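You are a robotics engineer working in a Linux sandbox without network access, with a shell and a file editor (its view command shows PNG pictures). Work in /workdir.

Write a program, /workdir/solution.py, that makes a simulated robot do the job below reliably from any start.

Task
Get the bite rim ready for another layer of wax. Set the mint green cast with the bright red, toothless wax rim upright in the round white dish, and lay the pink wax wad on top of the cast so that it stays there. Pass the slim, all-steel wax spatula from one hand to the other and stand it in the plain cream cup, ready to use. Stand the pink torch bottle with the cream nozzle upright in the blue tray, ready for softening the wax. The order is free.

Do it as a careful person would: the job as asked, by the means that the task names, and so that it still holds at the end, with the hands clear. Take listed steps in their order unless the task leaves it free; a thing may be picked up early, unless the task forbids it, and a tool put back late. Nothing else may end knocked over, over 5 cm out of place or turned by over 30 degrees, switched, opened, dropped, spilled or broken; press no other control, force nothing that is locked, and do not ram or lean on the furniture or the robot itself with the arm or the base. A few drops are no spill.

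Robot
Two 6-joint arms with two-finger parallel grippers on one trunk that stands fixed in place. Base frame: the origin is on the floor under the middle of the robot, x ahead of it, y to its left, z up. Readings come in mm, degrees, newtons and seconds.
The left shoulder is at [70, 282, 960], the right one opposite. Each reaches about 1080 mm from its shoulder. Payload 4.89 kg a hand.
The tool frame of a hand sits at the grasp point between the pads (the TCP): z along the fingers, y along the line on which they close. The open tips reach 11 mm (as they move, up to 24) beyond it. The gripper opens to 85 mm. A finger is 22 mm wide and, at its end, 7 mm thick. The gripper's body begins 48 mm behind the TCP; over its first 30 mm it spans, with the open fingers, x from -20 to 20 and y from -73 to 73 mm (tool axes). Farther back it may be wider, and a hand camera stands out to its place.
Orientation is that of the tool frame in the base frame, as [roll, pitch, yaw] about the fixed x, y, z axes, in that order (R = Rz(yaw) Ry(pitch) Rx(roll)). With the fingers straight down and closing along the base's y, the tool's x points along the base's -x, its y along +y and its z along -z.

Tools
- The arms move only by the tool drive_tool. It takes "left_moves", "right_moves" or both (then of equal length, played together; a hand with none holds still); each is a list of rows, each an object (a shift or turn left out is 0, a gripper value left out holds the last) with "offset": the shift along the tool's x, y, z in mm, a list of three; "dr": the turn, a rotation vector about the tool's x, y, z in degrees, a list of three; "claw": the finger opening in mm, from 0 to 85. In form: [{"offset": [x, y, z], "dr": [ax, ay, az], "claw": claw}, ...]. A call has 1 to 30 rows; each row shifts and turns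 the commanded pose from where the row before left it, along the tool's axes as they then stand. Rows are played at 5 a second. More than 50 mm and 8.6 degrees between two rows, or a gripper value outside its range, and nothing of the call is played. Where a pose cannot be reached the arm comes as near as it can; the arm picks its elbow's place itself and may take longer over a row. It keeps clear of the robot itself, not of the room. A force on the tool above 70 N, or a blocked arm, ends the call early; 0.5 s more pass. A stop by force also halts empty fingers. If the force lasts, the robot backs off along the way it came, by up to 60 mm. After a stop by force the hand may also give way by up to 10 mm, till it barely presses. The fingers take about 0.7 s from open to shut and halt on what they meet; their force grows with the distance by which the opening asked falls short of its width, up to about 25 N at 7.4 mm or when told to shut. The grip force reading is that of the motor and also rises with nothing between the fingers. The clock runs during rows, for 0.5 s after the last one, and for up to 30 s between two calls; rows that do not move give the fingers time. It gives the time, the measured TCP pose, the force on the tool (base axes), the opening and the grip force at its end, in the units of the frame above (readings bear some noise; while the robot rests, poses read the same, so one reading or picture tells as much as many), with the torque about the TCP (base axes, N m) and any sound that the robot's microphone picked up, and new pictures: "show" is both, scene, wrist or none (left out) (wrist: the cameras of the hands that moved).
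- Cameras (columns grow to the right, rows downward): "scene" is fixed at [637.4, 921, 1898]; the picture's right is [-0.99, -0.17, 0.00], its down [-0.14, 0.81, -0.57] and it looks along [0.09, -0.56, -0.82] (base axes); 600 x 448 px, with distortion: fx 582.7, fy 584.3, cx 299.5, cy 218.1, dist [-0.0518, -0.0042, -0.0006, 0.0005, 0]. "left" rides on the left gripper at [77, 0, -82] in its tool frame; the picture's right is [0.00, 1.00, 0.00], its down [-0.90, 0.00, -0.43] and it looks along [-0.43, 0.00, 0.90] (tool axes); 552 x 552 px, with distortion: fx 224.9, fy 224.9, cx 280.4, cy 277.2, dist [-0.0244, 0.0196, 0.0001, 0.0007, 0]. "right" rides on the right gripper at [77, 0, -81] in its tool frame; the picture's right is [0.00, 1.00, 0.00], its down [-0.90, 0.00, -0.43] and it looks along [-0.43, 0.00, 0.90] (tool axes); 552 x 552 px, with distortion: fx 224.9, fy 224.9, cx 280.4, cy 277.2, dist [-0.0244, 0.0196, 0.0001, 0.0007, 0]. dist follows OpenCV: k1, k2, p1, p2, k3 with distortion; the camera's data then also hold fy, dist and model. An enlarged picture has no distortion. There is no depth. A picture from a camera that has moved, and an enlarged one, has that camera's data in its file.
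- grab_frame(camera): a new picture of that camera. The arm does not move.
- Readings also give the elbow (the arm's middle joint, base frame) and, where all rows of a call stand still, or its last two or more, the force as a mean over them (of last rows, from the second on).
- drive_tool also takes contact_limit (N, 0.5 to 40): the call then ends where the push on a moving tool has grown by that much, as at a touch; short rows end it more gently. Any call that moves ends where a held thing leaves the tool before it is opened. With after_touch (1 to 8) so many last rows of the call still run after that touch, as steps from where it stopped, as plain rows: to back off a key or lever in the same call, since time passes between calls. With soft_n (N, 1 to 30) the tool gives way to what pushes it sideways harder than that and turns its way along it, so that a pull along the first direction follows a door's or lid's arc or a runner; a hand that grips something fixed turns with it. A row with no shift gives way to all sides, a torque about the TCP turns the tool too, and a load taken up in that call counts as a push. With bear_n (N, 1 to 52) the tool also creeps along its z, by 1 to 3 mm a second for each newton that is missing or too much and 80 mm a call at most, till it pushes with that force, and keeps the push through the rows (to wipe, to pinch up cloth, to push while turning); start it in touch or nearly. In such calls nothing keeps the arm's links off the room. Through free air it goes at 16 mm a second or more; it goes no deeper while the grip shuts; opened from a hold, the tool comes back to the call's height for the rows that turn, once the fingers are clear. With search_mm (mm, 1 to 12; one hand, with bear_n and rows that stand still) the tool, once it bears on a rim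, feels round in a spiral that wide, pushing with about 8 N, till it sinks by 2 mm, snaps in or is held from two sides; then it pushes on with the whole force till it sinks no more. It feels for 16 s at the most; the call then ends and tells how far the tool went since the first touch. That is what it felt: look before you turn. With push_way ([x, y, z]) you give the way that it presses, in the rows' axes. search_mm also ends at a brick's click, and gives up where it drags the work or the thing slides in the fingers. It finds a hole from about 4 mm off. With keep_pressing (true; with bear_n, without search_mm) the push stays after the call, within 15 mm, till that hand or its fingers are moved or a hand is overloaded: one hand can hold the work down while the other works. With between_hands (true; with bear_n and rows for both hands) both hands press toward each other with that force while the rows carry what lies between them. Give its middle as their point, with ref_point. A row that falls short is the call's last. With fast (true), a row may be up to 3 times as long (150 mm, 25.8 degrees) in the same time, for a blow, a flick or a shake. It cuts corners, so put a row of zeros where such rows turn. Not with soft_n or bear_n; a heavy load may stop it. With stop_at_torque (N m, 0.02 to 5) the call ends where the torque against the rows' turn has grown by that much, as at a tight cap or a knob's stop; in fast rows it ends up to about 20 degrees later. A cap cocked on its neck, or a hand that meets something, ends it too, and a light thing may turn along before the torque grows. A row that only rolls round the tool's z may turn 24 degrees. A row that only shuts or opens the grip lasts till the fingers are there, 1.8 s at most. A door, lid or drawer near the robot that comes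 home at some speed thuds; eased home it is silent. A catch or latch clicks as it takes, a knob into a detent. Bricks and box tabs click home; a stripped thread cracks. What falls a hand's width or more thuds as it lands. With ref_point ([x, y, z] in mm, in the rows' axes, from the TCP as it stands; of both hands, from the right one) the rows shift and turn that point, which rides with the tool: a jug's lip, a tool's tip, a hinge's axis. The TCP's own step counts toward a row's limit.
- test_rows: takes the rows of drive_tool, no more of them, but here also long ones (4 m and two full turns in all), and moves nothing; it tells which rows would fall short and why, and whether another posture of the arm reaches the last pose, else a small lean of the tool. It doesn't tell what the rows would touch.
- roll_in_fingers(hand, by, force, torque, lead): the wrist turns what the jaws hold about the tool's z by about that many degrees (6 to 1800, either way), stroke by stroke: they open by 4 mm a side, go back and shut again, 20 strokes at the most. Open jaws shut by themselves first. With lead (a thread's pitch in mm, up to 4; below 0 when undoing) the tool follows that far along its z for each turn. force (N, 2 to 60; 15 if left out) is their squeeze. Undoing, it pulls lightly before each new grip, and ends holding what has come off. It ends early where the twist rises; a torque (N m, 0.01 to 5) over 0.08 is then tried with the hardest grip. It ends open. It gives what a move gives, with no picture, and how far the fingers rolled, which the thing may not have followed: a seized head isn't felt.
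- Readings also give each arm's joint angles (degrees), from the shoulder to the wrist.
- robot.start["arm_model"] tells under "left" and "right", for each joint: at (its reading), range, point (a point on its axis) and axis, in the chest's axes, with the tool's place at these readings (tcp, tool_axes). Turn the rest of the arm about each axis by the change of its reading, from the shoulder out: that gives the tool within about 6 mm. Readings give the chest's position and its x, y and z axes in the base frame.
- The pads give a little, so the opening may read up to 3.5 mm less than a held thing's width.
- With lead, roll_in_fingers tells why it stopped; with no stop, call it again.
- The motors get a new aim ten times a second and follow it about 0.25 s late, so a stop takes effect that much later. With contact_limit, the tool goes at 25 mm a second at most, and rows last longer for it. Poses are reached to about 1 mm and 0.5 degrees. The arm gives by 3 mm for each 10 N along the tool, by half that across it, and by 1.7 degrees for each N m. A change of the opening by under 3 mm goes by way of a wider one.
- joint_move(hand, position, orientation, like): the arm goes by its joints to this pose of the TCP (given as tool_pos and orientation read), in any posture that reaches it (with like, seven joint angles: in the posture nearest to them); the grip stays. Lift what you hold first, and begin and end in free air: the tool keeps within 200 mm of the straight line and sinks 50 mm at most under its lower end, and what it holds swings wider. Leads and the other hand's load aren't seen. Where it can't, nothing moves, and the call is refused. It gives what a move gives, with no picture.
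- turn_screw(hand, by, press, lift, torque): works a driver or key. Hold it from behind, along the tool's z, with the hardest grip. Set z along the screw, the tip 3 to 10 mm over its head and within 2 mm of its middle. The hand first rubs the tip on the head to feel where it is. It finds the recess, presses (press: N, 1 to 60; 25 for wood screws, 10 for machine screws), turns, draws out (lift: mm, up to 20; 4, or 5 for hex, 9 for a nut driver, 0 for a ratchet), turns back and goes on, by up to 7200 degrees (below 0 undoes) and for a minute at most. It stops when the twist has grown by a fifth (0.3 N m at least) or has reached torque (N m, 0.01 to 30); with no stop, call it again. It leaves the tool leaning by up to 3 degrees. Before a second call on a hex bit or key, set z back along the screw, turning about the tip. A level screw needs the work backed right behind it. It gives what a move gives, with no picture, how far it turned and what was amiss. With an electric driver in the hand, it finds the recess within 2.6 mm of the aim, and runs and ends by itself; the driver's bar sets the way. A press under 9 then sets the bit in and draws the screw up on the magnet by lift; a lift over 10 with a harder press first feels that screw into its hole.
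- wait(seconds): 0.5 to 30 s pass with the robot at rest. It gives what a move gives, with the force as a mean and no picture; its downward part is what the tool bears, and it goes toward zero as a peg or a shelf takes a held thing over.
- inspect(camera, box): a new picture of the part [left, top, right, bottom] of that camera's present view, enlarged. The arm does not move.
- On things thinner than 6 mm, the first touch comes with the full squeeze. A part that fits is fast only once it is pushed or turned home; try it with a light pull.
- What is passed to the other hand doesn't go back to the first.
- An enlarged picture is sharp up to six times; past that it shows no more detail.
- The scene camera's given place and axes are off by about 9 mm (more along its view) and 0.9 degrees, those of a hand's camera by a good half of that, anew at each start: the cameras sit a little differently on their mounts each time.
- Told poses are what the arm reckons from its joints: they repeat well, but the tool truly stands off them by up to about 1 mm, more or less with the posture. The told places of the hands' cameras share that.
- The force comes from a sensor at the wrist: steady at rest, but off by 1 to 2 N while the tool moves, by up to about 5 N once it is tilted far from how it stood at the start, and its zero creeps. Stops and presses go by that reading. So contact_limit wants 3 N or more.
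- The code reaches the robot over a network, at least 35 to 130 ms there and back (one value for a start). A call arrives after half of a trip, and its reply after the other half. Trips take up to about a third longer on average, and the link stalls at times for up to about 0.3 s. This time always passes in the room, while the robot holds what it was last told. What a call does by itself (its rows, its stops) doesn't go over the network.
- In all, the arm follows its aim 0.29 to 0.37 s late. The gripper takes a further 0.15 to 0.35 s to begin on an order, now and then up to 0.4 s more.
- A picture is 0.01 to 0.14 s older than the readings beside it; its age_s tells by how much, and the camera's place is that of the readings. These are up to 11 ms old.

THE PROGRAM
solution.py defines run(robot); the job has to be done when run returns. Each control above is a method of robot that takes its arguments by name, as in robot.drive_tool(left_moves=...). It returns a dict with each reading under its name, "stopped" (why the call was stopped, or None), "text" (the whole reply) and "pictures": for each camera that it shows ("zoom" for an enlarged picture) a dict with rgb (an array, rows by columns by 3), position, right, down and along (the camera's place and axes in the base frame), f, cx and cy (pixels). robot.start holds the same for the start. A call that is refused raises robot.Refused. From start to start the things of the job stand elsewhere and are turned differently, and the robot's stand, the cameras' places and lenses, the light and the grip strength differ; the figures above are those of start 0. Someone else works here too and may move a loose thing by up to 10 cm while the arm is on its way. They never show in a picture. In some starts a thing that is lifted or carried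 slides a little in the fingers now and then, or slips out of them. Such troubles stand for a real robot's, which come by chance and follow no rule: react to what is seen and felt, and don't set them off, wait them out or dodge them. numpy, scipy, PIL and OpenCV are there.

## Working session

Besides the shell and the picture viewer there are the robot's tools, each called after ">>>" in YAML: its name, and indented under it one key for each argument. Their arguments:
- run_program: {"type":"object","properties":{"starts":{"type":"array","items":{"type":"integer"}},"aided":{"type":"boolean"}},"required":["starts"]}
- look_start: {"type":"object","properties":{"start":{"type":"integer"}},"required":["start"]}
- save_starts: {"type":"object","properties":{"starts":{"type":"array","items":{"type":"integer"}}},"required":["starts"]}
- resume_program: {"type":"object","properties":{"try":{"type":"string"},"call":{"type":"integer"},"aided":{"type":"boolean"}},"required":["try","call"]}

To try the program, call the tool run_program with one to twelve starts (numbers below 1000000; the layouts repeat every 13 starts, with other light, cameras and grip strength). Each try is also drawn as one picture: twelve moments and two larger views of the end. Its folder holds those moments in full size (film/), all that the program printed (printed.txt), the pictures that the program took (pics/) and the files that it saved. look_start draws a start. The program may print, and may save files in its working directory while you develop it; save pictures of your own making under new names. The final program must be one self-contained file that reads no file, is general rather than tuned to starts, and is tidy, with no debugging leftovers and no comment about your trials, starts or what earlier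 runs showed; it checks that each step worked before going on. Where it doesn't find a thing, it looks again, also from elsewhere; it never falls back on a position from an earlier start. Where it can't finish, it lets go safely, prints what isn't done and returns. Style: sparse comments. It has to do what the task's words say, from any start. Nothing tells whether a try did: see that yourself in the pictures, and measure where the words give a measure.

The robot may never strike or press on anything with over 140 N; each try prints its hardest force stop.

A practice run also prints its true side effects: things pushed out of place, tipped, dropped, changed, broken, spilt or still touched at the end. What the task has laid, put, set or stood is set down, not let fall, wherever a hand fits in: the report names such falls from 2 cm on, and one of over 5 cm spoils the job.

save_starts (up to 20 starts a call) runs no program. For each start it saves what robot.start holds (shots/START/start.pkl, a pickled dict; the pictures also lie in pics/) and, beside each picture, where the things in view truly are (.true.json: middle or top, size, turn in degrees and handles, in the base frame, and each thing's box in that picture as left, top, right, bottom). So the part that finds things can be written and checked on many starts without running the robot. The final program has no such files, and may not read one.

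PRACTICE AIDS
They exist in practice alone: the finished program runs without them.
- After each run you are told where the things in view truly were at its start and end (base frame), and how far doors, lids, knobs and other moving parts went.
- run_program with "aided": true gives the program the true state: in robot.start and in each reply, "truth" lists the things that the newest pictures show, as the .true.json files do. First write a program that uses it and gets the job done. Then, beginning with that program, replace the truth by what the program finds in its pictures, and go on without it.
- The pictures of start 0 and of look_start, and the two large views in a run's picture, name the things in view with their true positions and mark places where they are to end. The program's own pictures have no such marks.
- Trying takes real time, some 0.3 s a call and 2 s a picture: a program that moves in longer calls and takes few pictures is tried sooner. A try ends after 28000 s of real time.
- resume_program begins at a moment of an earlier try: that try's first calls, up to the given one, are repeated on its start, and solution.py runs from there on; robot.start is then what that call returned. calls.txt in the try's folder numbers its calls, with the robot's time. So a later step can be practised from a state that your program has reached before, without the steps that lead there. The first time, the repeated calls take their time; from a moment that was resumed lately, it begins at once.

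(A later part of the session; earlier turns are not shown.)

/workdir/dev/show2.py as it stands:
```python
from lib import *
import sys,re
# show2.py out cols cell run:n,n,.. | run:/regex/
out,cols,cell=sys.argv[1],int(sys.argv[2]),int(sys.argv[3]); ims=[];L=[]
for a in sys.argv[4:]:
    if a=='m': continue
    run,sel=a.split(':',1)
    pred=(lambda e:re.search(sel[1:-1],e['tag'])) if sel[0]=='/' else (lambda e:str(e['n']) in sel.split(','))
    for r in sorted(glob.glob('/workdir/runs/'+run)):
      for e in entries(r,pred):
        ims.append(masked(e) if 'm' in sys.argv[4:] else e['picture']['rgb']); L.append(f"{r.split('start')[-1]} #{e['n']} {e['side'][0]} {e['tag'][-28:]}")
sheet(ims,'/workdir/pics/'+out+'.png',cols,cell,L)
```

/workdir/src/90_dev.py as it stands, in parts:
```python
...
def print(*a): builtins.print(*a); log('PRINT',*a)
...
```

>>> run_program:
  starts: [38,28,29,30,31,32]
  aided: true

```text
start 38: the program ran to its end; ended at 201 s after 134 calls; force stops 0; side effects: none; picture: runs/014_start38/film.png
truly, at the start (base frame, mm): mint cast with wax rim middle [830.0, 53.0, 766.0], turned 116.0 degrees; white plastic dish middle [705.0, -82.0, 758.0], turned 177.0 degrees; steel wax spatula middle [794.0, -163.0, 754.0], turned -88.0 degrees; instrument cup middle [800.0, 246.0, 798.0], turned -117.0 degrees; alcohol torch bottle middle [670.0, -330.0, 807.0], turned -90.0 degrees; finished tray top [611.0, 81.0, 754.0], turned -33.0 degrees; pink wax wad middle [686.0, -241.0, 760.0], turned 86.0 degrees; torch head middle [670.0, -331.0, 828.0], turned -90.0 degrees; blue job tray middle [611.0, 81.0, 765.0], turned -33.0 degrees; yellow note middle [942.0, 118.0, 1027.0], turned -90.0 degrees; white note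 middle [941.0, -287.0, 1012.0], turned -90.0 degrees; cream note middle [935.0, -78.0, 1012.0], turned -90.0 degrees
truly, at the end (base frame, mm): mint cast with wax rim middle [705.0, -85.0, 769.0], turned 119.0 degrees; white plastic dish middle [705.0, -82.0, 758.0], turned 177.0 degrees; steel wax spatula middle [779.0, 241.0, 832.0], turned 1.0 degrees; instrument cup middle [800.0, 246.0, 798.0], turned -117.0 degrees; alcohol torch bottle middle [613.0, 80.0, 811.0], turned -90.0 degrees; finished tray top [611.0, 81.0, 754.0], turned -33.0 degrees; pink wax wad middle [700.0, -90.0, 778.0], turned 130.0 degrees; torch head middle [613.0, 79.0, 832.0], turned -90.0 degrees; white note middle [941.0, -287.0, 1012.0], turned -90.0 degrees
truly, parts that move: tooth case lid turns from 0 (shut) to 150 (open) degrees: -0 at the start, -0 to -0 on the way, -0 at the end; tooth case lid turns from 0 (shut) to 150 (open) degrees: -0 at the start, -0 to -0 on the way, -0 at the end; tooth case lid turns from 0 (shut) to 150 (open) degrees: -0 at the start, -0 to -0 on the way, -0 at the end; tooth case lid turns from 0 (shut) to 150 (open) degrees: -0 at the start, -0 to -0 on the way, -0 at the end; tooth case lid turns from 0 (shut) to 150 (open) degrees: -0 at the start, -0 to -0 on the way, -0 at the end; tooth case lid turns from 0 (shut) to 150 (open) degrees: -0 at the start, -0 to -0 on the way, -0 at the end; tooth case lid turns from 0 (shut) to 150 (open) degrees: -0 at the start, -0 to -0 on the way, -0 at the end; tooth case lid turns from 0 (shut) to 150 (open) degrees: -0 at the start, -0 to -0 on the way, -0 at the end

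start 28: the program ran to its end; ended at 216 s after 139 calls; force stops 0; side effects: none; picture: runs/014_start28/film.png
truly, at the start (base frame, mm): mint cast with wax rim middle [839.0, 86.0, 766.0], turned -23.0 degrees; white plastic dish middle [690.0, -2.0, 758.0], turned -46.0 degrees; steel wax spatula middle [869.0, -74.0, 754.0], turned -75.0 degrees; instrument cup middle [892.0, 296.0, 798.0], turned 14.0 degrees; alcohol torch bottle middle [720.0, -180.0, 807.0], turned -90.0 degrees; finished tray top [646.0, 330.0, 754.0], turned 77.0 degrees; pink wax wad middle [557.0, 37.0, 760.0], turned 132.0 degrees; torch head middle [720.0, -181.0, 828.0], turned -90.0 degrees; blue job tray middle [646.0, 330.0, 765.0], turned 77.0 degrees
truly, at the end (base frame, mm): mint cast with wax rim middle [688.0, -2.0, 769.0], turned -20.0 degrees; white plastic dish middle [690.0, -3.0, 758.0], turned -46.0 degrees; steel wax spatula middle [872.0, 295.0, 831.0], turned 1.0 degrees; instrument cup middle [892.0, 296.0, 798.0], turned 14.0 degrees; alcohol torch bottle middle [646.0, 330.0, 811.0], turned -90.0 degrees; finished tray top [646.0, 330.0, 754.0], turned 77.0 degrees; pink wax wad middle [692.0, 2.0, 779.0], turned 160.0 degrees; torch head middle [646.0, 329.0, 832.0], turned -90.0 degrees; blue job tray middle [646.0, 330.0, 765.0], turned 77.0 degrees
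truly, parts that move: tooth case lid turns from 0 (shut) to 150 (open) degrees: -0 at the start, -0 to -0 on the way, -0 at the end; tooth case lid turns from 0 (shut) to 150 (open) degrees: -0 at the start, -0 to -0 on the way, -0 at the end; tooth case lid turns from 0 (shut) to 150 (open) degrees: -0 at the start, -0 to -0 on the way, -0 at the end; tooth case lid turns from 0 (shut) to 150 (open) degrees: -0 at the start, -0 to -0 on the way, -0 at the end; tooth case lid turns from 0 (shut) to 150 (open) degrees: -0 at the start, -0 to -0 on the way, -0 at the end; tooth case lid turns from 0 (shut) to 150 (open) degrees: -0 at the start, -0 to -0 on the way, -0 at the end; tooth case lid turns from 0 (shut) to 150 (open) degrees: -0 at the start, -0 to -0 on the way, -0 at the end

start 29: the program ran to its end; ended at 211 s after 136 calls; force stops 0; side effects: none; picture: runs/014_start29/film.png
truly, at the start (base frame, mm): mint cast with wax rim middle [827.0, 171.0, 766.0], turned 20.0 degrees; white plastic dish middle [518.0, 51.0, 758.0], turned -7.0 degrees; steel wax spatula middle [800.0, -53.0, 754.0], turned -79.0 degrees; instrument cup middle [795.0, 423.0, 798.0], turned -172.0 degrees; alcohol torch bottle middle [670.0, -130.0, 807.0], turned -90.0 degrees; finished tray top [577.0, 403.0, 754.0], turned -51.0 degrees; pink wax wad middle [722.0, 34.0, 760.0], turned 113.0 degrees; torch head middle [670.0, -131.0, 828.0], turned -90.0 degrees; blue job tray middle [577.0, 403.0, 765.0], turned -51.0 degrees; cream note middle [935.0, 122.0, 1012.0], turned -90.0 degrees
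truly, at the end (base frame, mm): mint cast with wax rim middle [516.0, 52.0, 769.0], turned 22.0 degrees; white plastic dish middle [518.0, 51.0, 758.0], turned -7.0 degrees; steel wax spatula middle [773.0, 424.0, 833.0], turned 3.0 degrees; instrument cup middle [795.0, 423.0, 798.0], turned -172.0 degrees; alcohol torch bottle middle [578.0, 404.0, 811.0], turned -91.0 degrees; finished tray top [577.0, 403.0, 754.0], turned -51.0 degrees; pink wax wad middle [512.0, 59.0, 778.0], turned 28.0 degrees; torch head middle [578.0, 403.0, 832.0], turned -91.0 degrees; blue job tray middle [577.0, 403.0, 765.0], turned -51.0 degrees; yellow note middle [942.0, 318.0, 1027.0], turned -90.0 degrees
truly, parts that move: tooth case lid turns from 0 (shut) to 150 (open) degrees: -0 at the start, -0 to -0 on the way, -0 at the end; tooth case lid turns from 0 (shut) to 150 (open) degrees: -0 at the start, -0 to -0 on the way, -0 at the end; tooth case lid turns from 0 (shut) to 150 (open) degrees: -0 at the start, -0 to -0 on the way, -0 at the end; tooth case lid turns from 0 (shut) to 150 (open) degrees: -0 at the start, -0 to -0 on the way, -0 at the end; tooth case lid turns from 0 (shut) to 150 (open) degrees: -0 at the start, -0 to -0 on the way, -0 at the end; tooth case lid turns from 0 (shut) to 150 (open) degrees: -0 at the start, -0 to -0 on the way, -0 at the end; tooth case lid turns from 0 (shut) to 150 (open) degrees: -0 at the start, -0 to -0 on the way, -0 at the end

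start 30: the program ran to its end; ended at 240 s after 170 calls; force stops 0; side effects: finished tray was pushed out of place; picture: runs/014_start30/film.png
truly, at the start (base frame, mm): mint cast with wax rim middle [862.0, 56.0, 766.0], turned -12.0 degrees; white plastic dish middle [517.0, -292.0, 758.0], turned -96.0 degrees; steel wax spatula middle [809.0, -211.0, 754.0], turned -117.0 degrees; instrument cup middle [864.0, 160.0, 798.0], turned 62.0 degrees; alcohol torch bottle middle [670.0, -330.0, 807.0], turned -90.0 degrees; finished tray top [622.0, 289.0, 754.0], turned -101.0 degrees; pink wax wad middle [764.0, -359.0, 760.0], turned 60.0 degrees; torch head middle [670.0, -331.0, 828.0], turned -90.0 degrees; blue job tray middle [622.0, 289.0, 765.0], turned -101.0 degrees; yellow note middle [942.0, 118.0, 1027.0], turned -90.0 degrees
truly, at the end (base frame, mm): mint cast with wax rim middle [517.0, -290.0, 769.0], turned -15.0 degrees; white plastic dish middle [517.0, -292.0, 758.0], turned -96.0 degrees; steel wax spatula middle [843.0, 161.0, 832.0], turned 0.0 degrees; instrument cup middle [864.0, 160.0, 798.0], turned 62.0 degrees; alcohol torch bottle middle [619.0, 388.0, 811.0], turned -102.0 degrees; finished tray top [618.0, 387.0, 754.0], turned -90.0 degrees; pink wax wad middle [518.0, -283.0, 778.0], turned -12.0 degrees; torch head middle [618.0, 387.0, 832.0], turned -102.0 degrees; blue job tray middle [618.0, 387.0, 765.0], turned -90.0 degrees; white note middle [941.0, -287.0, 1012.0], turned -90.0 degrees
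truly, parts that move: tooth case lid turns from 0 (shut) to 150 (open) degrees: -0 at the start, -0 to -0 on the way, -0 at the end; tooth case lid turns from 0 (shut) to 150 (open) degrees: -0 at the start, -0 to -0 on the way, -0 at the end; tooth case lid turns from 0 (shut) to 150 (open) degrees: -0 at the start, -0 to -0 on the way, -0 at the end; tooth case lid turns from 0 (shut) to 150 (open) degrees: -0 at the start, -0 to -0 on the way, -0 at the end; tooth case lid turns from 0 (shut) to 150 (open) degrees: -0 at the start, -0 to -0 on the way, -0 at the end; tooth case lid turns from 0 (shut) to 150 (open) degrees: -0 at the start, -0 to -0 on the way, -0 at the end; tooth case lid turns from 0 (shut) to 150 (open) degrees: -0 at the start, -0 to -0 on the way, -0 at the end; tooth case lid turns from 0 (shut) to 150 (open) degrees: -0 at the start, -0 to -0 on the way, -0 at the end
torch: the right arm was stopped: stopped in row 7 (right hand): the held thing left the tool; the commanded pose is now the measured one
torch: the torch does not sit in the fingers as it was taken

start 31: the program ran to its end; ended at 200 s after 135 calls; force stops 0; side effects: none; picture: runs/014_start31/film.png
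truly, at the start (base frame, mm): mint cast with wax rim middle [891.0, 216.0, 766.0], turned -107.0 degrees; white plastic dish middle [721.0, 145.0, 758.0], turned -74.0 degrees; steel wax spatula middle [882.0, -26.0, 754.0], turned 92.0 degrees; instrument cup middle [918.0, 431.0, 798.0], turned -112.0 degrees; alcohol torch bottle middle [770.0, -130.0, 807.0], turned -90.0 degrees; finished tray top [740.0, 419.0, 754.0], turned -57.0 degrees; pink wax wad middle [600.0, 104.0, 760.0], turned 21.0 degrees; torch head middle [770.0, -131.0, 828.0], turned -90.0 degrees; blue job tray middle [740.0, 419.0, 765.0], turned -57.0 degrees
truly, at the end (base frame, mm): mint cast with wax rim middle [720.0, 144.0, 769.0], turned -112.0 degrees; white plastic dish middle [721.0, 145.0, 758.0], turned -74.0 degrees; steel wax spatula middle [897.0, 431.0, 832.0], turned 178.0 degrees; instrument cup middle [918.0, 431.0, 798.0], turned -112.0 degrees; alcohol torch bottle middle [737.0, 419.0, 811.0], turned -82.0 degrees; finished tray top [740.0, 419.0, 754.0], turned -57.0 degrees; pink wax wad middle [726.0, 141.0, 778.0], turned 70.0 degrees; torch head middle [737.0, 418.0, 832.0], turned -82.0 degrees; blue job tray middle [740.0, 419.0, 765.0], turned -57.0 degrees
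truly, parts that move: tooth case lid turns from 0 (shut) to 150 (open) degrees: -0 at the start, -0 to -0 on the way, -0 at the end; tooth case lid turns from 0 (shut) to 150 (open) degrees: -0 at the start, -0 to -0 on the way, -0 at the end; tooth case lid turns from 0 (shut) to 150 (open) degrees: -0 at the start, -0 to -0 on the way, -0 at the end; tooth case lid turns from 0 (shut) to 150 (open) degrees: -0 at the start, -0 to -0 on the way, -0 at the end; tooth case lid turns from 0 (shut) to 150 (open) degrees: -0 at the start, -0 to -0 on the way, -0 at the end; tooth case lid turns from 0 (shut) to 150 (open) degrees: -0 at the start, -0 to -0 on the way, -0 at the end; tooth case lid turns from 0 (shut) to 150 (open) degrees: -0 at the start, -0 to -0 on the way, -0 at the end

start 32: the program ran to its end; ended at 207 s after 136 calls; force stops 0; side effects: none; picture: runs/014_start32/film.png
truly, at the start (base frame, mm): mint cast with wax rim middle [787.0, 204.0, 766.0], turned -88.0 degrees; white plastic dish middle [527.0, 8.0, 758.0], turned -128.0 degrees; steel wax spatula middle [738.0, -69.0, 754.0], turned 84.0 degrees; instrument cup middle [749.0, 384.0, 798.0], turned 141.0 degrees; alcohol torch bottle middle [620.0, -180.0, 807.0], turned -90.0 degrees; finished tray top [561.0, 304.0, 754.0], turned -47.0 degrees; pink wax wad middle [527.0, -150.0, 760.0], turned 114.0 degrees; blue job tray middle [561.0, 304.0, 765.0], turned -47.0 degrees; torch head middle [620.0, -181.0, 828.0], turned -90.0 degrees; yellow note middle [892.0, 268.0, 1027.0], turned -90.0 degrees; beige note middle [893.0, 153.0, 1012.0], turned -90.0 degrees; black phone middle [913.0, 420.0, 829.0], turned -46.0 degrees; cream note middle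 [885.0, 72.0, 1012.0], turned -90.0 degrees
truly, at the end (base frame, mm): mint cast with wax rim middle [526.0, 8.0, 769.0], turned -91.0 degrees; white plastic dish middle [527.0, 8.0, 758.0], turned -128.0 degrees; steel wax spatula middle [728.0, 386.0, 832.0], turned 179.0 degrees; instrument cup middle [749.0, 384.0, 798.0], turned 141.0 degrees; alcohol torch bottle middle [558.0, 310.0, 811.0], turned -89.0 degrees; finished tray top [561.0, 304.0, 754.0], turned -47.0 degrees; pink wax wad middle [532.0, 7.0, 779.0], turned 89.0 degrees; torch head middle [558.0, 309.0, 832.0], turned -89.0 degrees; blue job tray middle [561.0, 304.0, 765.0], turned -47.0 degrees; yellow note middle [892.0, 268.0, 1027.0], turned -90.0 degrees; beige note middle [893.0, 153.0, 1012.0], turned -90.0 degrees; white note middle [891.0, -137.0, 1012.0], turned -90.0 degrees; black phone middle [913.0, 420.0, 829.0], turned -46.0 degrees
truly, parts that move: tooth case lid turns from 0 (shut) to 150 (open) degrees: -0 at the start, -0 to -0 on the way, -0 at the end; tooth case lid turns from 0 (shut) to 150 (open) degrees: -0 at the start, -0 to -0 on the way, -0 at the end; tooth case lid turns from 0 (shut) to 150 (open) degrees: -0 at the start, -0 to -0 on the way, -0 at the end; tooth case lid turns from 0 (shut) to 150 (open) degrees: -0 at the start, -0 to -0 on the way, -0 at the end; tooth case lid turns from 0 (shut) to 150 (open) degrees: -0 at the start, -0 to -0 on the way, -0 at the end; tooth case lid turns from 0 (shut) to 150 (open) degrees: -0 at the start, -0 to -0 on the way, -0 at the end; tooth case lid turns from 0 (shut) to 150 (open) degrees: -0 at the start, -0 to -0 on the way, -0 at the end; tooth case lid turns from 0 (shut) to 150 (open) degrees: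 -0 at the start, -0 to -0 on the way, -0 at the end
```

```bash
cd /workdir/dev && python3 sum.py '014*'; grep -n -v CAL ../runs/014_start30/dev.txt | awk '/pick/{f=1} f' | head -75 | cut -c1-230
```

```text
28 #23F:spatula 0.57 #24F:torch 0.37 #25F:torch 0.52 Rt0.2 Rc0.7 Rw9.8 Rs-0.5 fill0.220 fill0.198 real 369 cpu 12 robot 216
29 Rt4.4 Rc0.3 Rw8.1 Rs-2.9 fill0.194 fill0.306 real 360 cpu 12 robot 211
30 #22F:torch 0.46 #40 torch slid 17.5 err [0 2 4 0] <torch: the right arm was stopped: stopped in row 7> <torch: the torch does not sit in the fingers as it> Rt37.5 Rt1.0 #94dishr 0.69[-1,3,0,0] Rc2.3 Rw7.7 Rs-1.0 fill0.204 fill0.050 fill0.047 fill0.149 real 443 cpu 15 robot 240
31 #40 torch slid 18.2 err [2 1 3 0] Rt2.7 Rc1.8 Rw7.8 Rs-5.3 fill0.195 #125torchl 0.64[1,1,0,0] fill0.228 real 357 cpu 12 robot 200
32 #43trayl 0.99[-3,7,0,0] Rt0.6 Rc1.8 Rw8.4 Rs-2.9 fill0.269 fill0.339 real 353 cpu 12 robot 207
38 Rt-0.4 Rc1.2 Rw8.1 Rs-4.5 fill0.193 fill0.328 real 349 cpu 12 robot 201
25: SEE #33 work/finish/attempt/pick/look_again/locate torch right 0.84 [ 669.8 -328.6  750.     0. ] err [0 1 0 0]
26:  #34 t43.6 right n5 [ 640.9 -345.3  846.2] [-179.7   50.2 -149.8] F [ 1.1 -0.5  1.3] open 85.2 0.0 
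27: SEE #35 work/finish/attempt/pick/look_again/locate torch right 0.79 [ 669.8 -328.6  750.     0. ] err [0 1 0 0]
28:  #36 t44.8 right n2 [ 644.3 -343.8  843.3] [-179.9   49.7 -149.9] F [ 1.5 -0.4  1.2] open 85.2 0.0 
29:  #37 t47.0 right n6 [ 665.3 -331.2  821.7] [ 179.6   50.3 -150.3] F [0.8 0.  1.5] open 85.2 0.1 
30:  #38 t49.2 right n2 [ 665.3 -331.2  821.8] [ 179.5   50.3 -150.4] F [ 0.1 -0.9  1.5] open 50.5 35.2 
31:  #39 t50.7 right n4 [ 665.4 -330.9  843.8] [ 179.5   50.3 -150.3] F [ 0.7 -0.3 -0.3] open 50.5 35.3 
32: LOAD #40 torch slid 17.5 err [0 2 4 0]
33:  #41 t52.8 right n3 [ 665.1 -330.5  859.9] [ 179.7   50.5 -150.1] F [1.2 0.3 4.1] open 46.0 34.0 
34:  #42 t55.0 right n24 [ 656.9 -192.8  878.2] [ 179.2   50.2 -150.5] F [ 1.5 -1.9  0.2] open 30.0 34.4 stopped in row 7 (right hand): the held thing left the tool; the commanded pose is now the measured one
35:      truth alcohol torch bottle [ 669. -329.  807.] -> [ 658. -199.  809.] -104.0 5
36:PRINT torch: the right arm was stopped: stopped in row 7 (right hand): the held thing left the tool; the commanded pose is now the measured one
37: SEE #45 work/finish/attempt/find/locate tray right 0.00 None err 
38: SEE #46 work/finish/attempt/find/locate tray left 0.98 [622.1 291.  750.   78.1] err [ 0  2  0 -1]
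39:  #47 t60.6 right n21 [627.5 293.3 889.1] [-179.6   50.  -149.7] F [ 1.7 -0.3 -0.2] open 29.5 34.8 
40:      truth alcohol torch bottle [ 658. -199.  809.] -> [630. 287. 820.] -104.0 6
41:      truth finished tray [622. 289. 754.] -> [618. 387. 754.] -90.0 None
42: LOAD #48 torch slid 0.0 err [ 1  8 40  0]
43:PRINT torch: the torch does not sit in the fingers as it was taken
44:  #52 t63.3 right n7 [747.6 292.9 877.6] [ 179.    50.2 -150.8] F [-0.7  0.1 10.6] open 29.5 34.9 
45:      truth alcohol torch bottle [630. 287. 820.] -> [746. 286. 809.] -103.0 6
46:  #53 t64.4 right n21 [747.9 292.8 877.6] [ 179.5   50.4 -150.4] F [1.5 0.  1.1] open 29.5 35.1 stopped in row 3 (right hand): the force on the tool changed by as much as was asked; the commanded pose now l
47: RELEASE torch early 37.5
48:  #54 t66.0 right n2 [748.1 292.2 878. ] [ 179.9   49.9 -150.1] F [ 0.8 -0.9  2.3] open 60.0 0.1 
49:      truth alcohol torch bottle [747. 286. 809.] -> [744. 278. 807.] -102.0 0
50:  #55 t67.7 right n5 [724.7 278.9 900. ] [ 179.9   50.  -150.1] F [ 0.8 -0.6  0.6] open 60.0 0.1 
51:  #56 t68.9 right n3 [688.  258.1 934.6] [ 179.9   50.  -150.2] F [ 1.  -0.4  1.4] open 85.2 0.0 
52: SEE #57 work/finish/attempt/in_place/find/locate tray left 0.00 None err 
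53: SEE #59 work/finish/attempt/in_place/find/locate/best_sighting tray left 0.99 [618.  390.2 750.   89.6] err [0 3 0 0]
54: SEE #60 work/finish/attempt/in_place/find/locate torch left 0.96 [743.6 280.5 751.    0. ] err [0 3 1 0]
55:  #61 t73.6 right n17 [ 539.7 -400.3 1070.3] [-180.    38.2 -130.2] F [1.  0.5 0.3] open 85.2 0.0 
56:  #62 t75.9 left n8 [718.8 349.7 879.1] [-179.7   49.8  110.2] F [-1.  -0.2  0.6] open 85.2 0.0 
57: SEE #63 work/finish/attempt/pick/look_again/locate torch left 0.90 [744.6 279.8 750.    0. ] err [1 2 0 0]
58:  #64 t77.9 left n6 [732.6 311.2 847.6] [179.6  50.4 109.7] F [-1.5  0.2  0.6] open 85.2 0.0 
59: SEE #65 work/finish/attempt/pick/look_again/locate torch left 0.83 [744.1 281.6 751.    0. ] err [0 4 1 0]
60:  #66 t79.1 left n2 [734.5 308.5 844.7] [-179.8   49.8  110.2] F [-1.5  0.3  0.8] open 85.2 0.1 
61:  #67 t81.3 left n6 [742.7 284.  822.6] [-179.8   49.8  110.2] F [-1.1 -0.2  0.1] open 85.2 0.1 
62:  #68 t83.7 left n2 [742.8 284.1 822.8] [179.8  49.8 109.9] F [-1.3 -0.3  0.4] open 50.0 34.5 
63:  #69 t85.2 left n4 [742.7 283.9 844.2] [179.9  49.8 109.9] F [-0.9  0.  -1.1] open 50.0 34.8 
64:      truth alcohol torch bottle [745. 279. 807.] -> [745. 278. 829.] -102.0 0
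65: LOAD #70 torch slid 0.0 err [-1  2  1  0]
66:  #71 t87.7 left n8 [620.4 384.7 874.4] [179.9  49.8 109.9] F [-0.8 -0.3 -1.1] open 50.0 34.0 
67:      truth alcohol torch bottle [745. 278. 829.] -> [622. 379. 859.] -102.0 0
68: LOAD #72 torch slid 0.0 err [0 2 1 0]
69: SEE #73 work/finish/attempt/put/look_again/locate tray left 0.99 [617.8 389.5 750.   89.4] err [ 0  3  0 -1]
70:  #74 t89.1 left n2 [616.5 392.8 874.7] [179.9  49.8 109.9] F [-1.  -0.4 -0.7] open 50.0 34.2 
71:      truth alcohol torch bottle [622. 379. 859.] -> [618. 387. 859.] -102.0 0
72:  #75 t91.4 left n6 [616.6 393.4 837.6] [179.9  49.8 109.9] F [-0.9  0.4 -0.7] open 50.0 34.5 
73:      truth alcohol torch bottle [618. 387. 859.] -> [618. 388. 822.] -102.0 0
74:  #76 t93.5 left n13 [616.6 393.8 826.6] [179.9  49.9 109.4] F [-0.4  0.   1. ] open 50.0 34.5 stopped in row 8 (left hand): the force on the tool changed by as much as was asked; the commanded pose now li
75:      truth alcohol torch bottle [618. 388. 822.] -> [619. 388. 811.] -102.0 0
76: RELEASE torch early 1.0
77:  #77 t95.1 left n2 [616.6 393.8 826.6] [179.9  49.9 109.4] F [-1.1 -0.1  1. ] open 80.5 0.2 
78:  #78 t96.8 left n5 [607.2 418.8 849.4] [179.9  49.9 109.4] F [-1.6 -0.4  0.1] open 80.5 0.0 
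79:  #79 t98.0 left n3 [592.7 459.  884.9] [179.8  49.8 109.4] F [-1.5  0.1  0.4] open 85.2 0.1 
80: SEE #80 work/finish/attempt/in_place/find/locate tray left 0.80 [618.  387.5 750.   90.1] err [0 1 0 0]
81: SEE #81 work/finish/attempt/in_place/find/locate torch left 0.92 [618.9 389.  754.    0. ] err [0 1 0 0]
82:  #82 t100.2 left n6 [ 540.8  400.6 1070.5] [-179.6   38.2  130.3] F [-0.5 -0.3  0.4] open 85.2 0.0 
83:  #83 t104.5 right n16 [852.9   8.2 860. ] [ 179.8   29.9 -101.8] F [ 1.1  0.6 -0.3] open 85.2 0.0 
84: SEE #84 work/finish/attempt/pick/look_again/locate cast right 0.79 [862.9  55.8 751.  260.9] err [1 0 0 3]
85:  #85 t106.4 right n5 [858.9  31.1 815.8] [-179.9   29.9  -98.9] F [ 0.7  1.1 -0.5] open 85.2 0.1 
86: SEE #86 work/finish/attempt/pick/look_again/locate cast right 0.75 [862.5  56.4 751.  262.6] err [0 0 0 5]
87:  #87 t107.7 right n2 [859.8  34.7 812.3] [-179.9   30.   -97.4] F [ 1.   0.4 -0.1] open 85.2 0.1 
88:  #88 t109.9 right n6 [862.   51.4 782.7] [-179.9   30.   -97.4] F [ 1.   0.  -0.7] open 85.2 0.0 
89:  #89 t112.2 right n2 [862.5  51.4 784.1] [-179.5   30.1  -97.2] F [-0.3  1.   3.4] open 58.8 34.0 
90:  #90 t113.6 right n4 [862.3  51.2 804.6] [-179.8   30.1  -97.4] F [ 1.4  1.2 -1.8] open 58.8 34.5 
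91:      truth mint cast with wax rim [864.  56. 766.] -> [864.  56. 787.] -12.0 1
92: LOAD #91 cast slid 0.0 err [-1  0  2  4]
93:  #92 t118.3 right n19 [ 522.  -265.3  825.6] [ 179.8   30.2 -100.1] F [ 2.4  0.6 -1.8] open 58.8 34.1 
94:      truth mint cast with wax rim [864.  56. 787.] -> [ 523. -260.  807.] -15.0 1
95: LOAD #93 cast slid 0.0 err [0 0 3 5]
96: SEE #94 work/finish/attempt/put/look_again/locate dish right 0.69 [ 516.  -289.2  750.     0. ] err [-1  3  0  0]
97:  #95 t119.8 right n3 [ 515.1 -294.1  825.4] [ 179.8   30.2 -100. ] F [ 0.9  0.8 -1.5] open 58.8 34.3 
98:      truth mint cast with wax rim [ 523. -260.  807.] -> [ 516. -289.  807.] -15.0 1
99:  #96 t121.7 right n5 [ 515.1 -294.7  797.9] [ 179.8   30.2 -100. ] F [ 1.5  0.6 -1.3] open 58.8 34.1 
```

View /workdir/runs/014_start30/film.png

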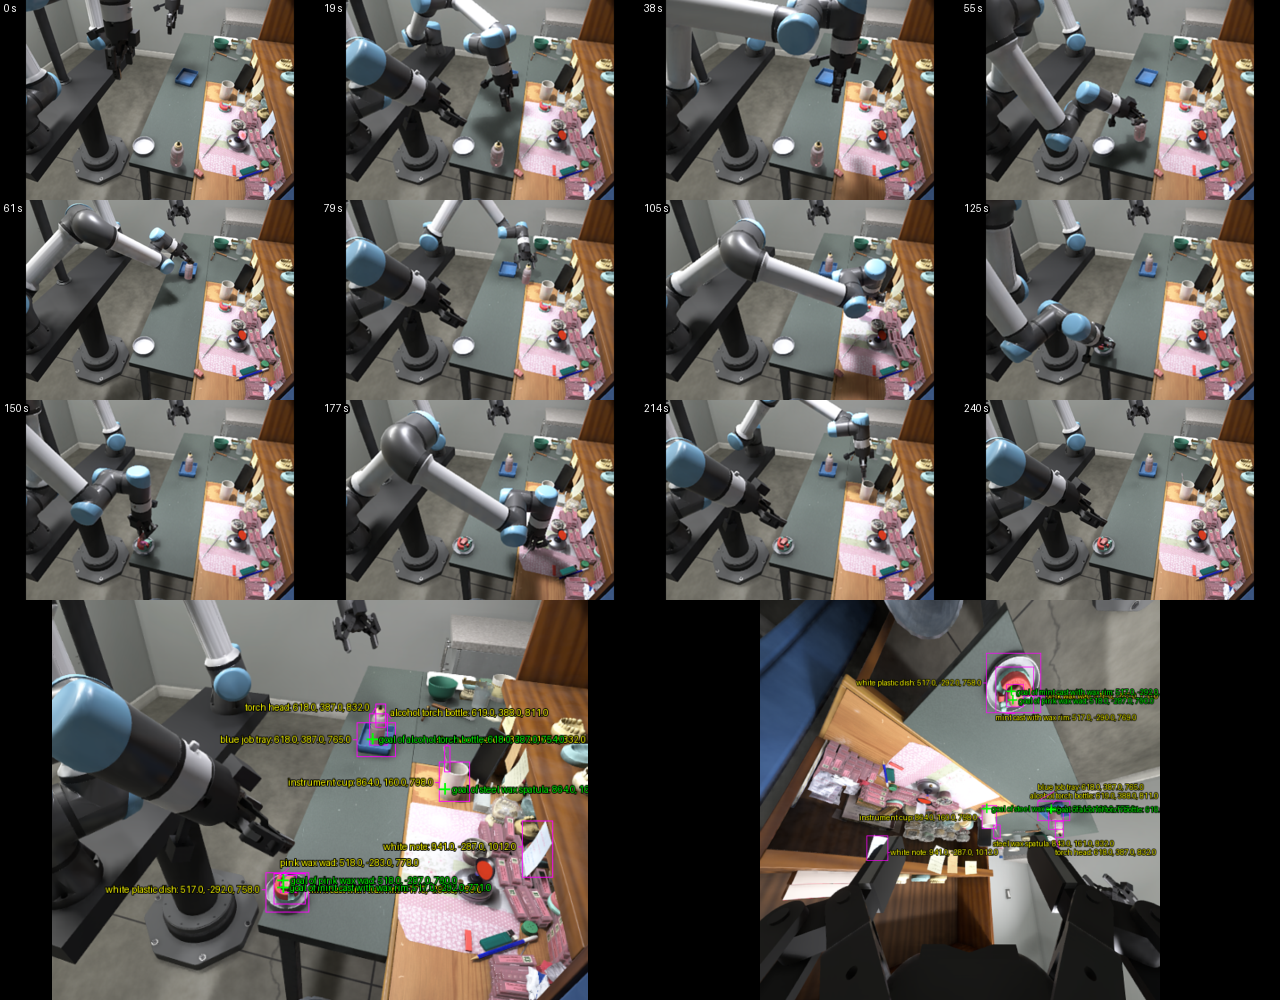

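```bash
cd /workdir/runs && for r in 012_start21 013_start26; do echo == $r; grep -B7 "slipped" $r/dev.txt | grep -v SEE | cut -c1-200; done; echo == 31; grep -A6 -B3 "slid 18" 014_start31/dev.txt | cut -c1-200; grep -l "slid [1-9]" */dev.txt; grep -h "FILLED" -B3 014_start30/dev.txt | cut -c1-170; cd ../dev;  python3 show2.py a 4 330 '014_start30:/cup_filled/' '014_start31:125' '014_start30:40,48,94'
```

```text
== 012_start21
  #58 t80.4 left n6 [936.3 218.5 818.9] [-180.    20.2 -167.7] F [ 0.2 -0.1 -0.5] open 85.3 0.1 
  #60 t81.7 left n2 [936.7 219.7 814.1] [ 180.    19.5 -167.7] F [-0.2  0.  -0.1] open 85.3 0.0 
  #61 t84.0 left n6 [948.5 222.  783.8] [ 180.    20.2 -167.7] F [ 0.   0.5 -0.2] open 85.3 0.1 
  #62 t86.4 left n2 [948.5 222.  784.1] [ 180.    20.2 -167.7] F [-0.2  0.   0.1] open 58.3 42.1 
  #63 t88.4 left n4 [948.7 221.8 807.9] [-179.9   20.3 -167.7] F [-0.4  0.4  1.8] open 0.0 27.5 stopped in row 4 (left hand): the held thing left the tool; the commanded pose is now the measured one
      truth mint cast with wax rim [950. 223. 766.] -> [946. 244. 766.] 13.0 0
PRINT cast: the cast slipped from the left hand
--
  #76 t99.6 left n6 [945.4 240.  781.5] [-179.9   10.  -164.9] F [0.1 0.2 0.1] open 85.3 0.0 
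  #77 t102.0 left n2 [945.3 239.9 781.9] [-180.     9.9 -165. ] F [-0.2  0.5 -0.2] open 59.7 42.6 
  #78 t103.5 left n4 [945.5 239.9 803.1] [-180.     9.9 -165. ] F [ 0.   0.2 -1.3] open 59.7 42.5 
      truth mint cast with wax rim [945. 240. 766.] -> [945. 240. 788.] 16.0 0
 LOAD #79 cast slid 0.0 err [ 2  0  0 -1]
  #80 t105.8 left n12 [812.4 175.6 815.1] [ 179.8   10.  -162.4] F [0.2 0.  0.2] open 28.7 2.0 stopped in row 8 (left hand): the held thing left the tool; the commanded pose is now the measured one
      truth mint cast with wax rim [945. 240. 788.] -> [834. 184. 766.] 18.0 1
PRINT cast: the cast slipped from the left hand
--
  #93 t116.9 left n6 [836.5 184.1 779.6] [ 179.9    0.2 -161.6] F [0.1 0.1 0.4] open 85.3 0.0 
  #94 t118.6 left n2 [836.7 184.2 780.2] [ 179.7    0.1 -161.6] F [0.3 0.2 2.7] open 59.2 42.3 
  #95 t120.2 left n4 [836.1 184.1 801.3] [ 179.8    0.2 -161.6] F [-0.1  0.1 -1. ] open 58.9 40.6 
      truth mint cast with wax rim [834. 184. 766.] -> [833. 183. 785.] 18.0 1
 LOAD #96 cast slid 0.0 err [3 1 3 0]
  #97 t122.5 left n7 [705.6 123.8 822.6] [-180.     0.1 -160.1] F [ 0.1  0.4 -0.2] open 0.0 31.9 stopped in row 7 (left hand): the held thing left the tool; the commanded pose is now the measured one
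      truth mint cast with wax rim [833. 183. 785.] -> [809. 177. 765.] 18.0 0
PRINT cast: the cast slipped from the left hand
== 013_start26
  #68 t84.1 left n2 [890.9 113.1 813.6] [ 180.    -0.1 -178.6] F [-0.4  0.3  0. ] open 85.1 0.1 
  #69 t86.3 left n6 [890.  113.7 778.9] [ 180.    -0.1 -178.6] F [-0.3  0.2  0.3] open 85.1 0.0 
  #70 t88.6 left n2 [890.  113.6 779.4] [ 180.    -0.1 -178.6] F [-0.4  0.2  0.1] open 62.7 43.7 
      truth mint cast with wax rim [892. 110. 766.] -> [893. 114. 766.] 90.0 0
  #71 t90.8 left n4 [890.8 114.5 805.4] [-180.     0.2 -178.6] F [-0.3 -0.5 -0.1] open 0.0 31.9 stopped in row 4 (left hand): the held thing left the tool; the commanded pose is now the measured one
      truth mint cast with wax rim [893. 114. 766.] -> [892.  93. 766.] 88.0 0
PRINT cast: the cast slipped from the left hand
== 31
  #37 t52.5 left n6 [ 767.8 -128.1  821.7] [-179.8   50.1  150.1] F [ 0.9 -0.9  0.5] open 85.1 0.0 
  #38 t55.0 left n2 [ 767.7 -128.   821.6] [180.   50.  149.9] F [ 1.1 -1.2  0.5] open 49.9 36.6 
  #39 t56.5 left n4 [ 768.1 -128.2  843.4] [180.   49.9 149.9] F [ 1.1 -1.3 -1.2] open 50.6 37.1 
 LOAD #40 torch slid 18.2 err [2 1 3 0]
  #41 t58.1 left n4 [ 767.8 -128.5  860. ] [180.   50.  149.9] F [ 1.7 -1.5 -1.2] open 50.6 37.2 
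      truth alcohol torch bottle [ 770. -131.  808.] -> [ 770. -131.  825.] -87.0 1
  #42 t63.2 left n21 [744.9 415.  894.4] [179.6  49.9 149.9] F [ 1.  -1.7 -1.2] open 49.6 34.5 
      truth alcohol torch bottle [ 770. -131.  825.] -> [746. 414. 859.] -82.0 0
 LOAD #43 torch slid 0.0 err [ 3 -1  3  0]
 SEE #44 work/finish/attempt/put/look_again/locate tray left 0.97 [739.8 418.6 750.  122.8] err [0 0 0 0]
014_start30/dev.txt
014_start31/dev.txt
  #148 t214.1 left n5 [825.3 161.8 916.2] [-179.8   15.  -179.6] F [-0.1  0.2  0.2] open 32.0 0.0 
  #149 t215.9 left n3 [810.9 161.8 968.9] [ 179.7   15.  -179.8] F [ 0.2  0.4 -0.2] open 85.2 0.0 
 SEE #150 work/finish/attempt/in_place/find/locate cup left 0.94 [863.2 162.5 751.    0. ] err [-1  2  1  0]
 FILLED 0.204
--
  #162 t231.0 right n13 [ 540.1 -399.9 1070.9] [-179.9   38.2 -130.2] F [1.7 0.4 0. ] open 85.2 0.1 
  #163 t233.7 left n10 [ 847.9  161.1 1010.3] [-179.9   19.7  179.7] F [-0.2  0.   0.1] open 85.2 0.0 
 SEE #164 work/still_in_place/in_place/find/locate cup left 1.02 [863.5 161.8 751.    0. ] err [0 2 1 0]
 FILLED 0.050
  #166 t235.0 left n2 [848.5 162.6 998.8] [-180.    20.3 -179.6] F [-0.6 -0.3  0.4] open 85.2 0.0 
 FILLED 0.047
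  #168 t237.2 left n7 [853.8 171.6 997.9] [-179.8   19.9  134.8] F [-0.8  0.1 -0.4] open 85.2 0.0 
 FILLED 0.149
```

View /workdir/pics/a.png

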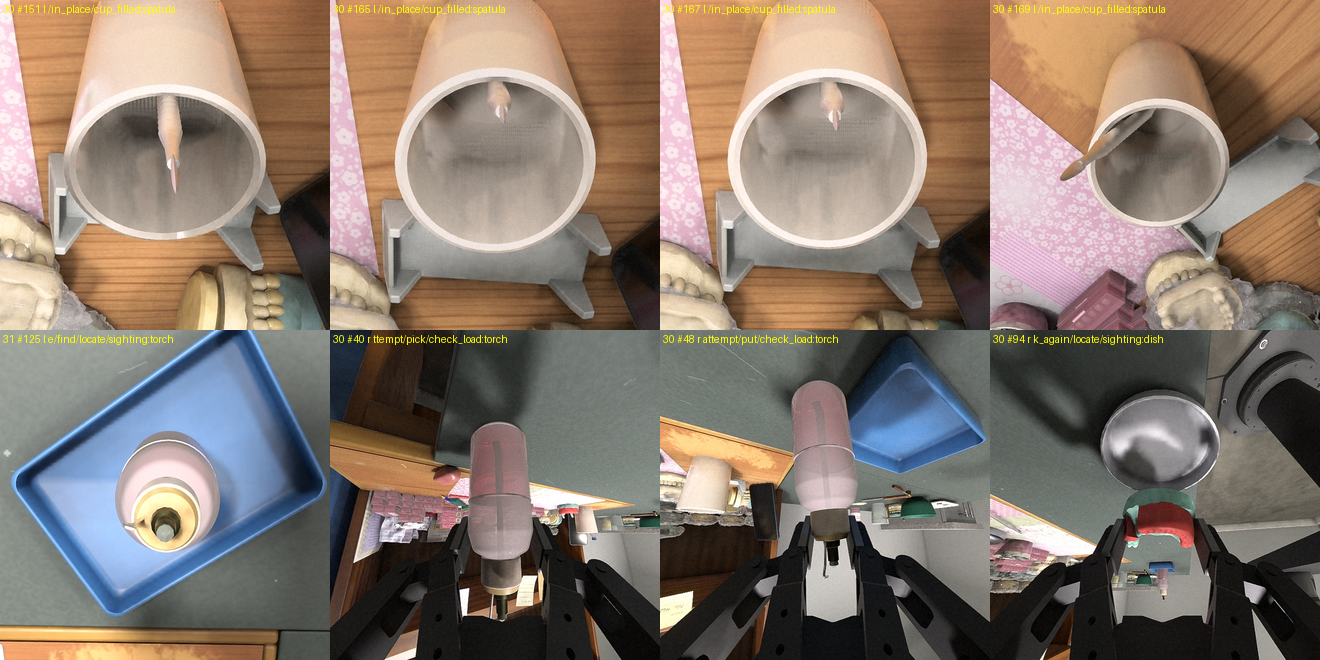

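```bash
cd /workdir/runs && python3 - <<'E'
import re,glob
for r in sorted(glob.glob('01[2-4]*/dev.txt')):
    seq={'left':[],'right':[]}; out=[]
    for l in open(r):
        m=re.match(r'  #(\d+) t\S+ (\w+) n\d+ .* open ([\d.]+) ([\d.]+)',l)
        if m:
            h,o,f=m[2],float(m[3]),float(m[4])
            if f>10: seq[h].append(o)
            elif seq[h]: out.append('%.0f(%+.1f,%+.1f)'%(seq[h][0],min(seq[h])-seq[h][0],max(seq[h])-seq[h][0])); seq[h]=[]
    print(r[9:11],' '.join(out))
E
grep -h LOAD 01[34]*/dev.txt | awk '{print $3}' | sort | uniq -c; grep -h "LOAD" 01[34]*/dev.txt | sed 's/.*#[0-9]* //; s/err \[/ /; s/\]//' | awk '{z[$1]=z[$1]" "$6} END{for(k in z) print k,z[k]}'
```

```text
20 50(+0.0,+0.0) 59(-1.1,+0.0) 24(+0.0,+0.0)
21 50(-0.6,+0.0) 58(-58.3,+0.0) 60(+0.0,+0.0) 59(-59.2,+0.0) 60(+0.0,+0.0) 24(+0.0,+0.0)
22 50(+0.0,+0.0) 59(+0.0,+0.0) 24(+0.0,+0.0)
23 51(+0.0,+0.0) 60(+0.0,+0.0) 25(+0.0,+0.0) 6(+0.0,+0.0) 7(+0.0,+0.0)
24 50(+0.0,+0.0) 63(-3.6,+0.0) 25(-0.4,+0.0) 7(+0.0,+0.0) 6(+0.0,+0.0)
25 50(+0.0,+0.0) 63(+0.0,+0.0) 25(+0.0,+0.0)
26 50(-0.4,+0.0) 63(-62.7,+0.0) 60(+0.0,+0.0) 25(+0.0,+0.0) 7(+0.0,+0.0) 6(+0.0,+0.0)
27 50(-0.3,+0.0) 59(+0.0,+0.0) 25(+0.0,+0.0) 7(+0.0,+0.0) 6(+0.0,+0.0)
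28 50(+0.0,+0.0) 59(+0.0,+0.0) 25(+0.0,+0.0) 7(+0.0,+0.0) 6(+0.0,+0.0)
29 49(+0.0,+0.0) 59(+0.0,+0.0) 25(+0.0,+0.0) 7(+0.0,+0.0) 6(+0.0,+0.0)
30 50(-21.0,+0.0) 50(+0.0,+0.0) 59(+0.0,+0.0) 24(-1.0,+0.0) 7(+0.0,+0.0) 6(+0.0,+0.0)
31 50(-0.3,+0.7) 60(+0.0,+0.0) 25(+0.0,+0.0) 6(+0.0,+0.0) 7(-0.6,+0.0)
32 50(+0.0,+0.0) 60(+0.0,+0.0) 24(+0.0,+0.0) 7(+0.0,+0.0) 6(+0.0,+0.0)
38 50(+0.0,+0.0) 62(+0.0,+0.3) 25(+0.0,+0.0) 7(+0.0,+0.0) 6(+0.0,+0.0)
     22 cast
     20 spatula
     24 torch
     22 wad
spatula  4 0 2 -3 3 -1 3 3 2 2 3 -1 2 2 4 -3 3 -1 3 -2
torch  1 1 0 0 0 1 1 1 1 0 0 1 5 5 4 40 1 1 3 3 0 1 -1 -1
cast  0 0 0 5 0 1 2 2 1 2 1 1 0 0 2 3 2 2 1 2 1 1
wad  0 0 0 0 1 0 1 1 1 0 1 1 0 0 1 4 1 1 1 1 1 1
```

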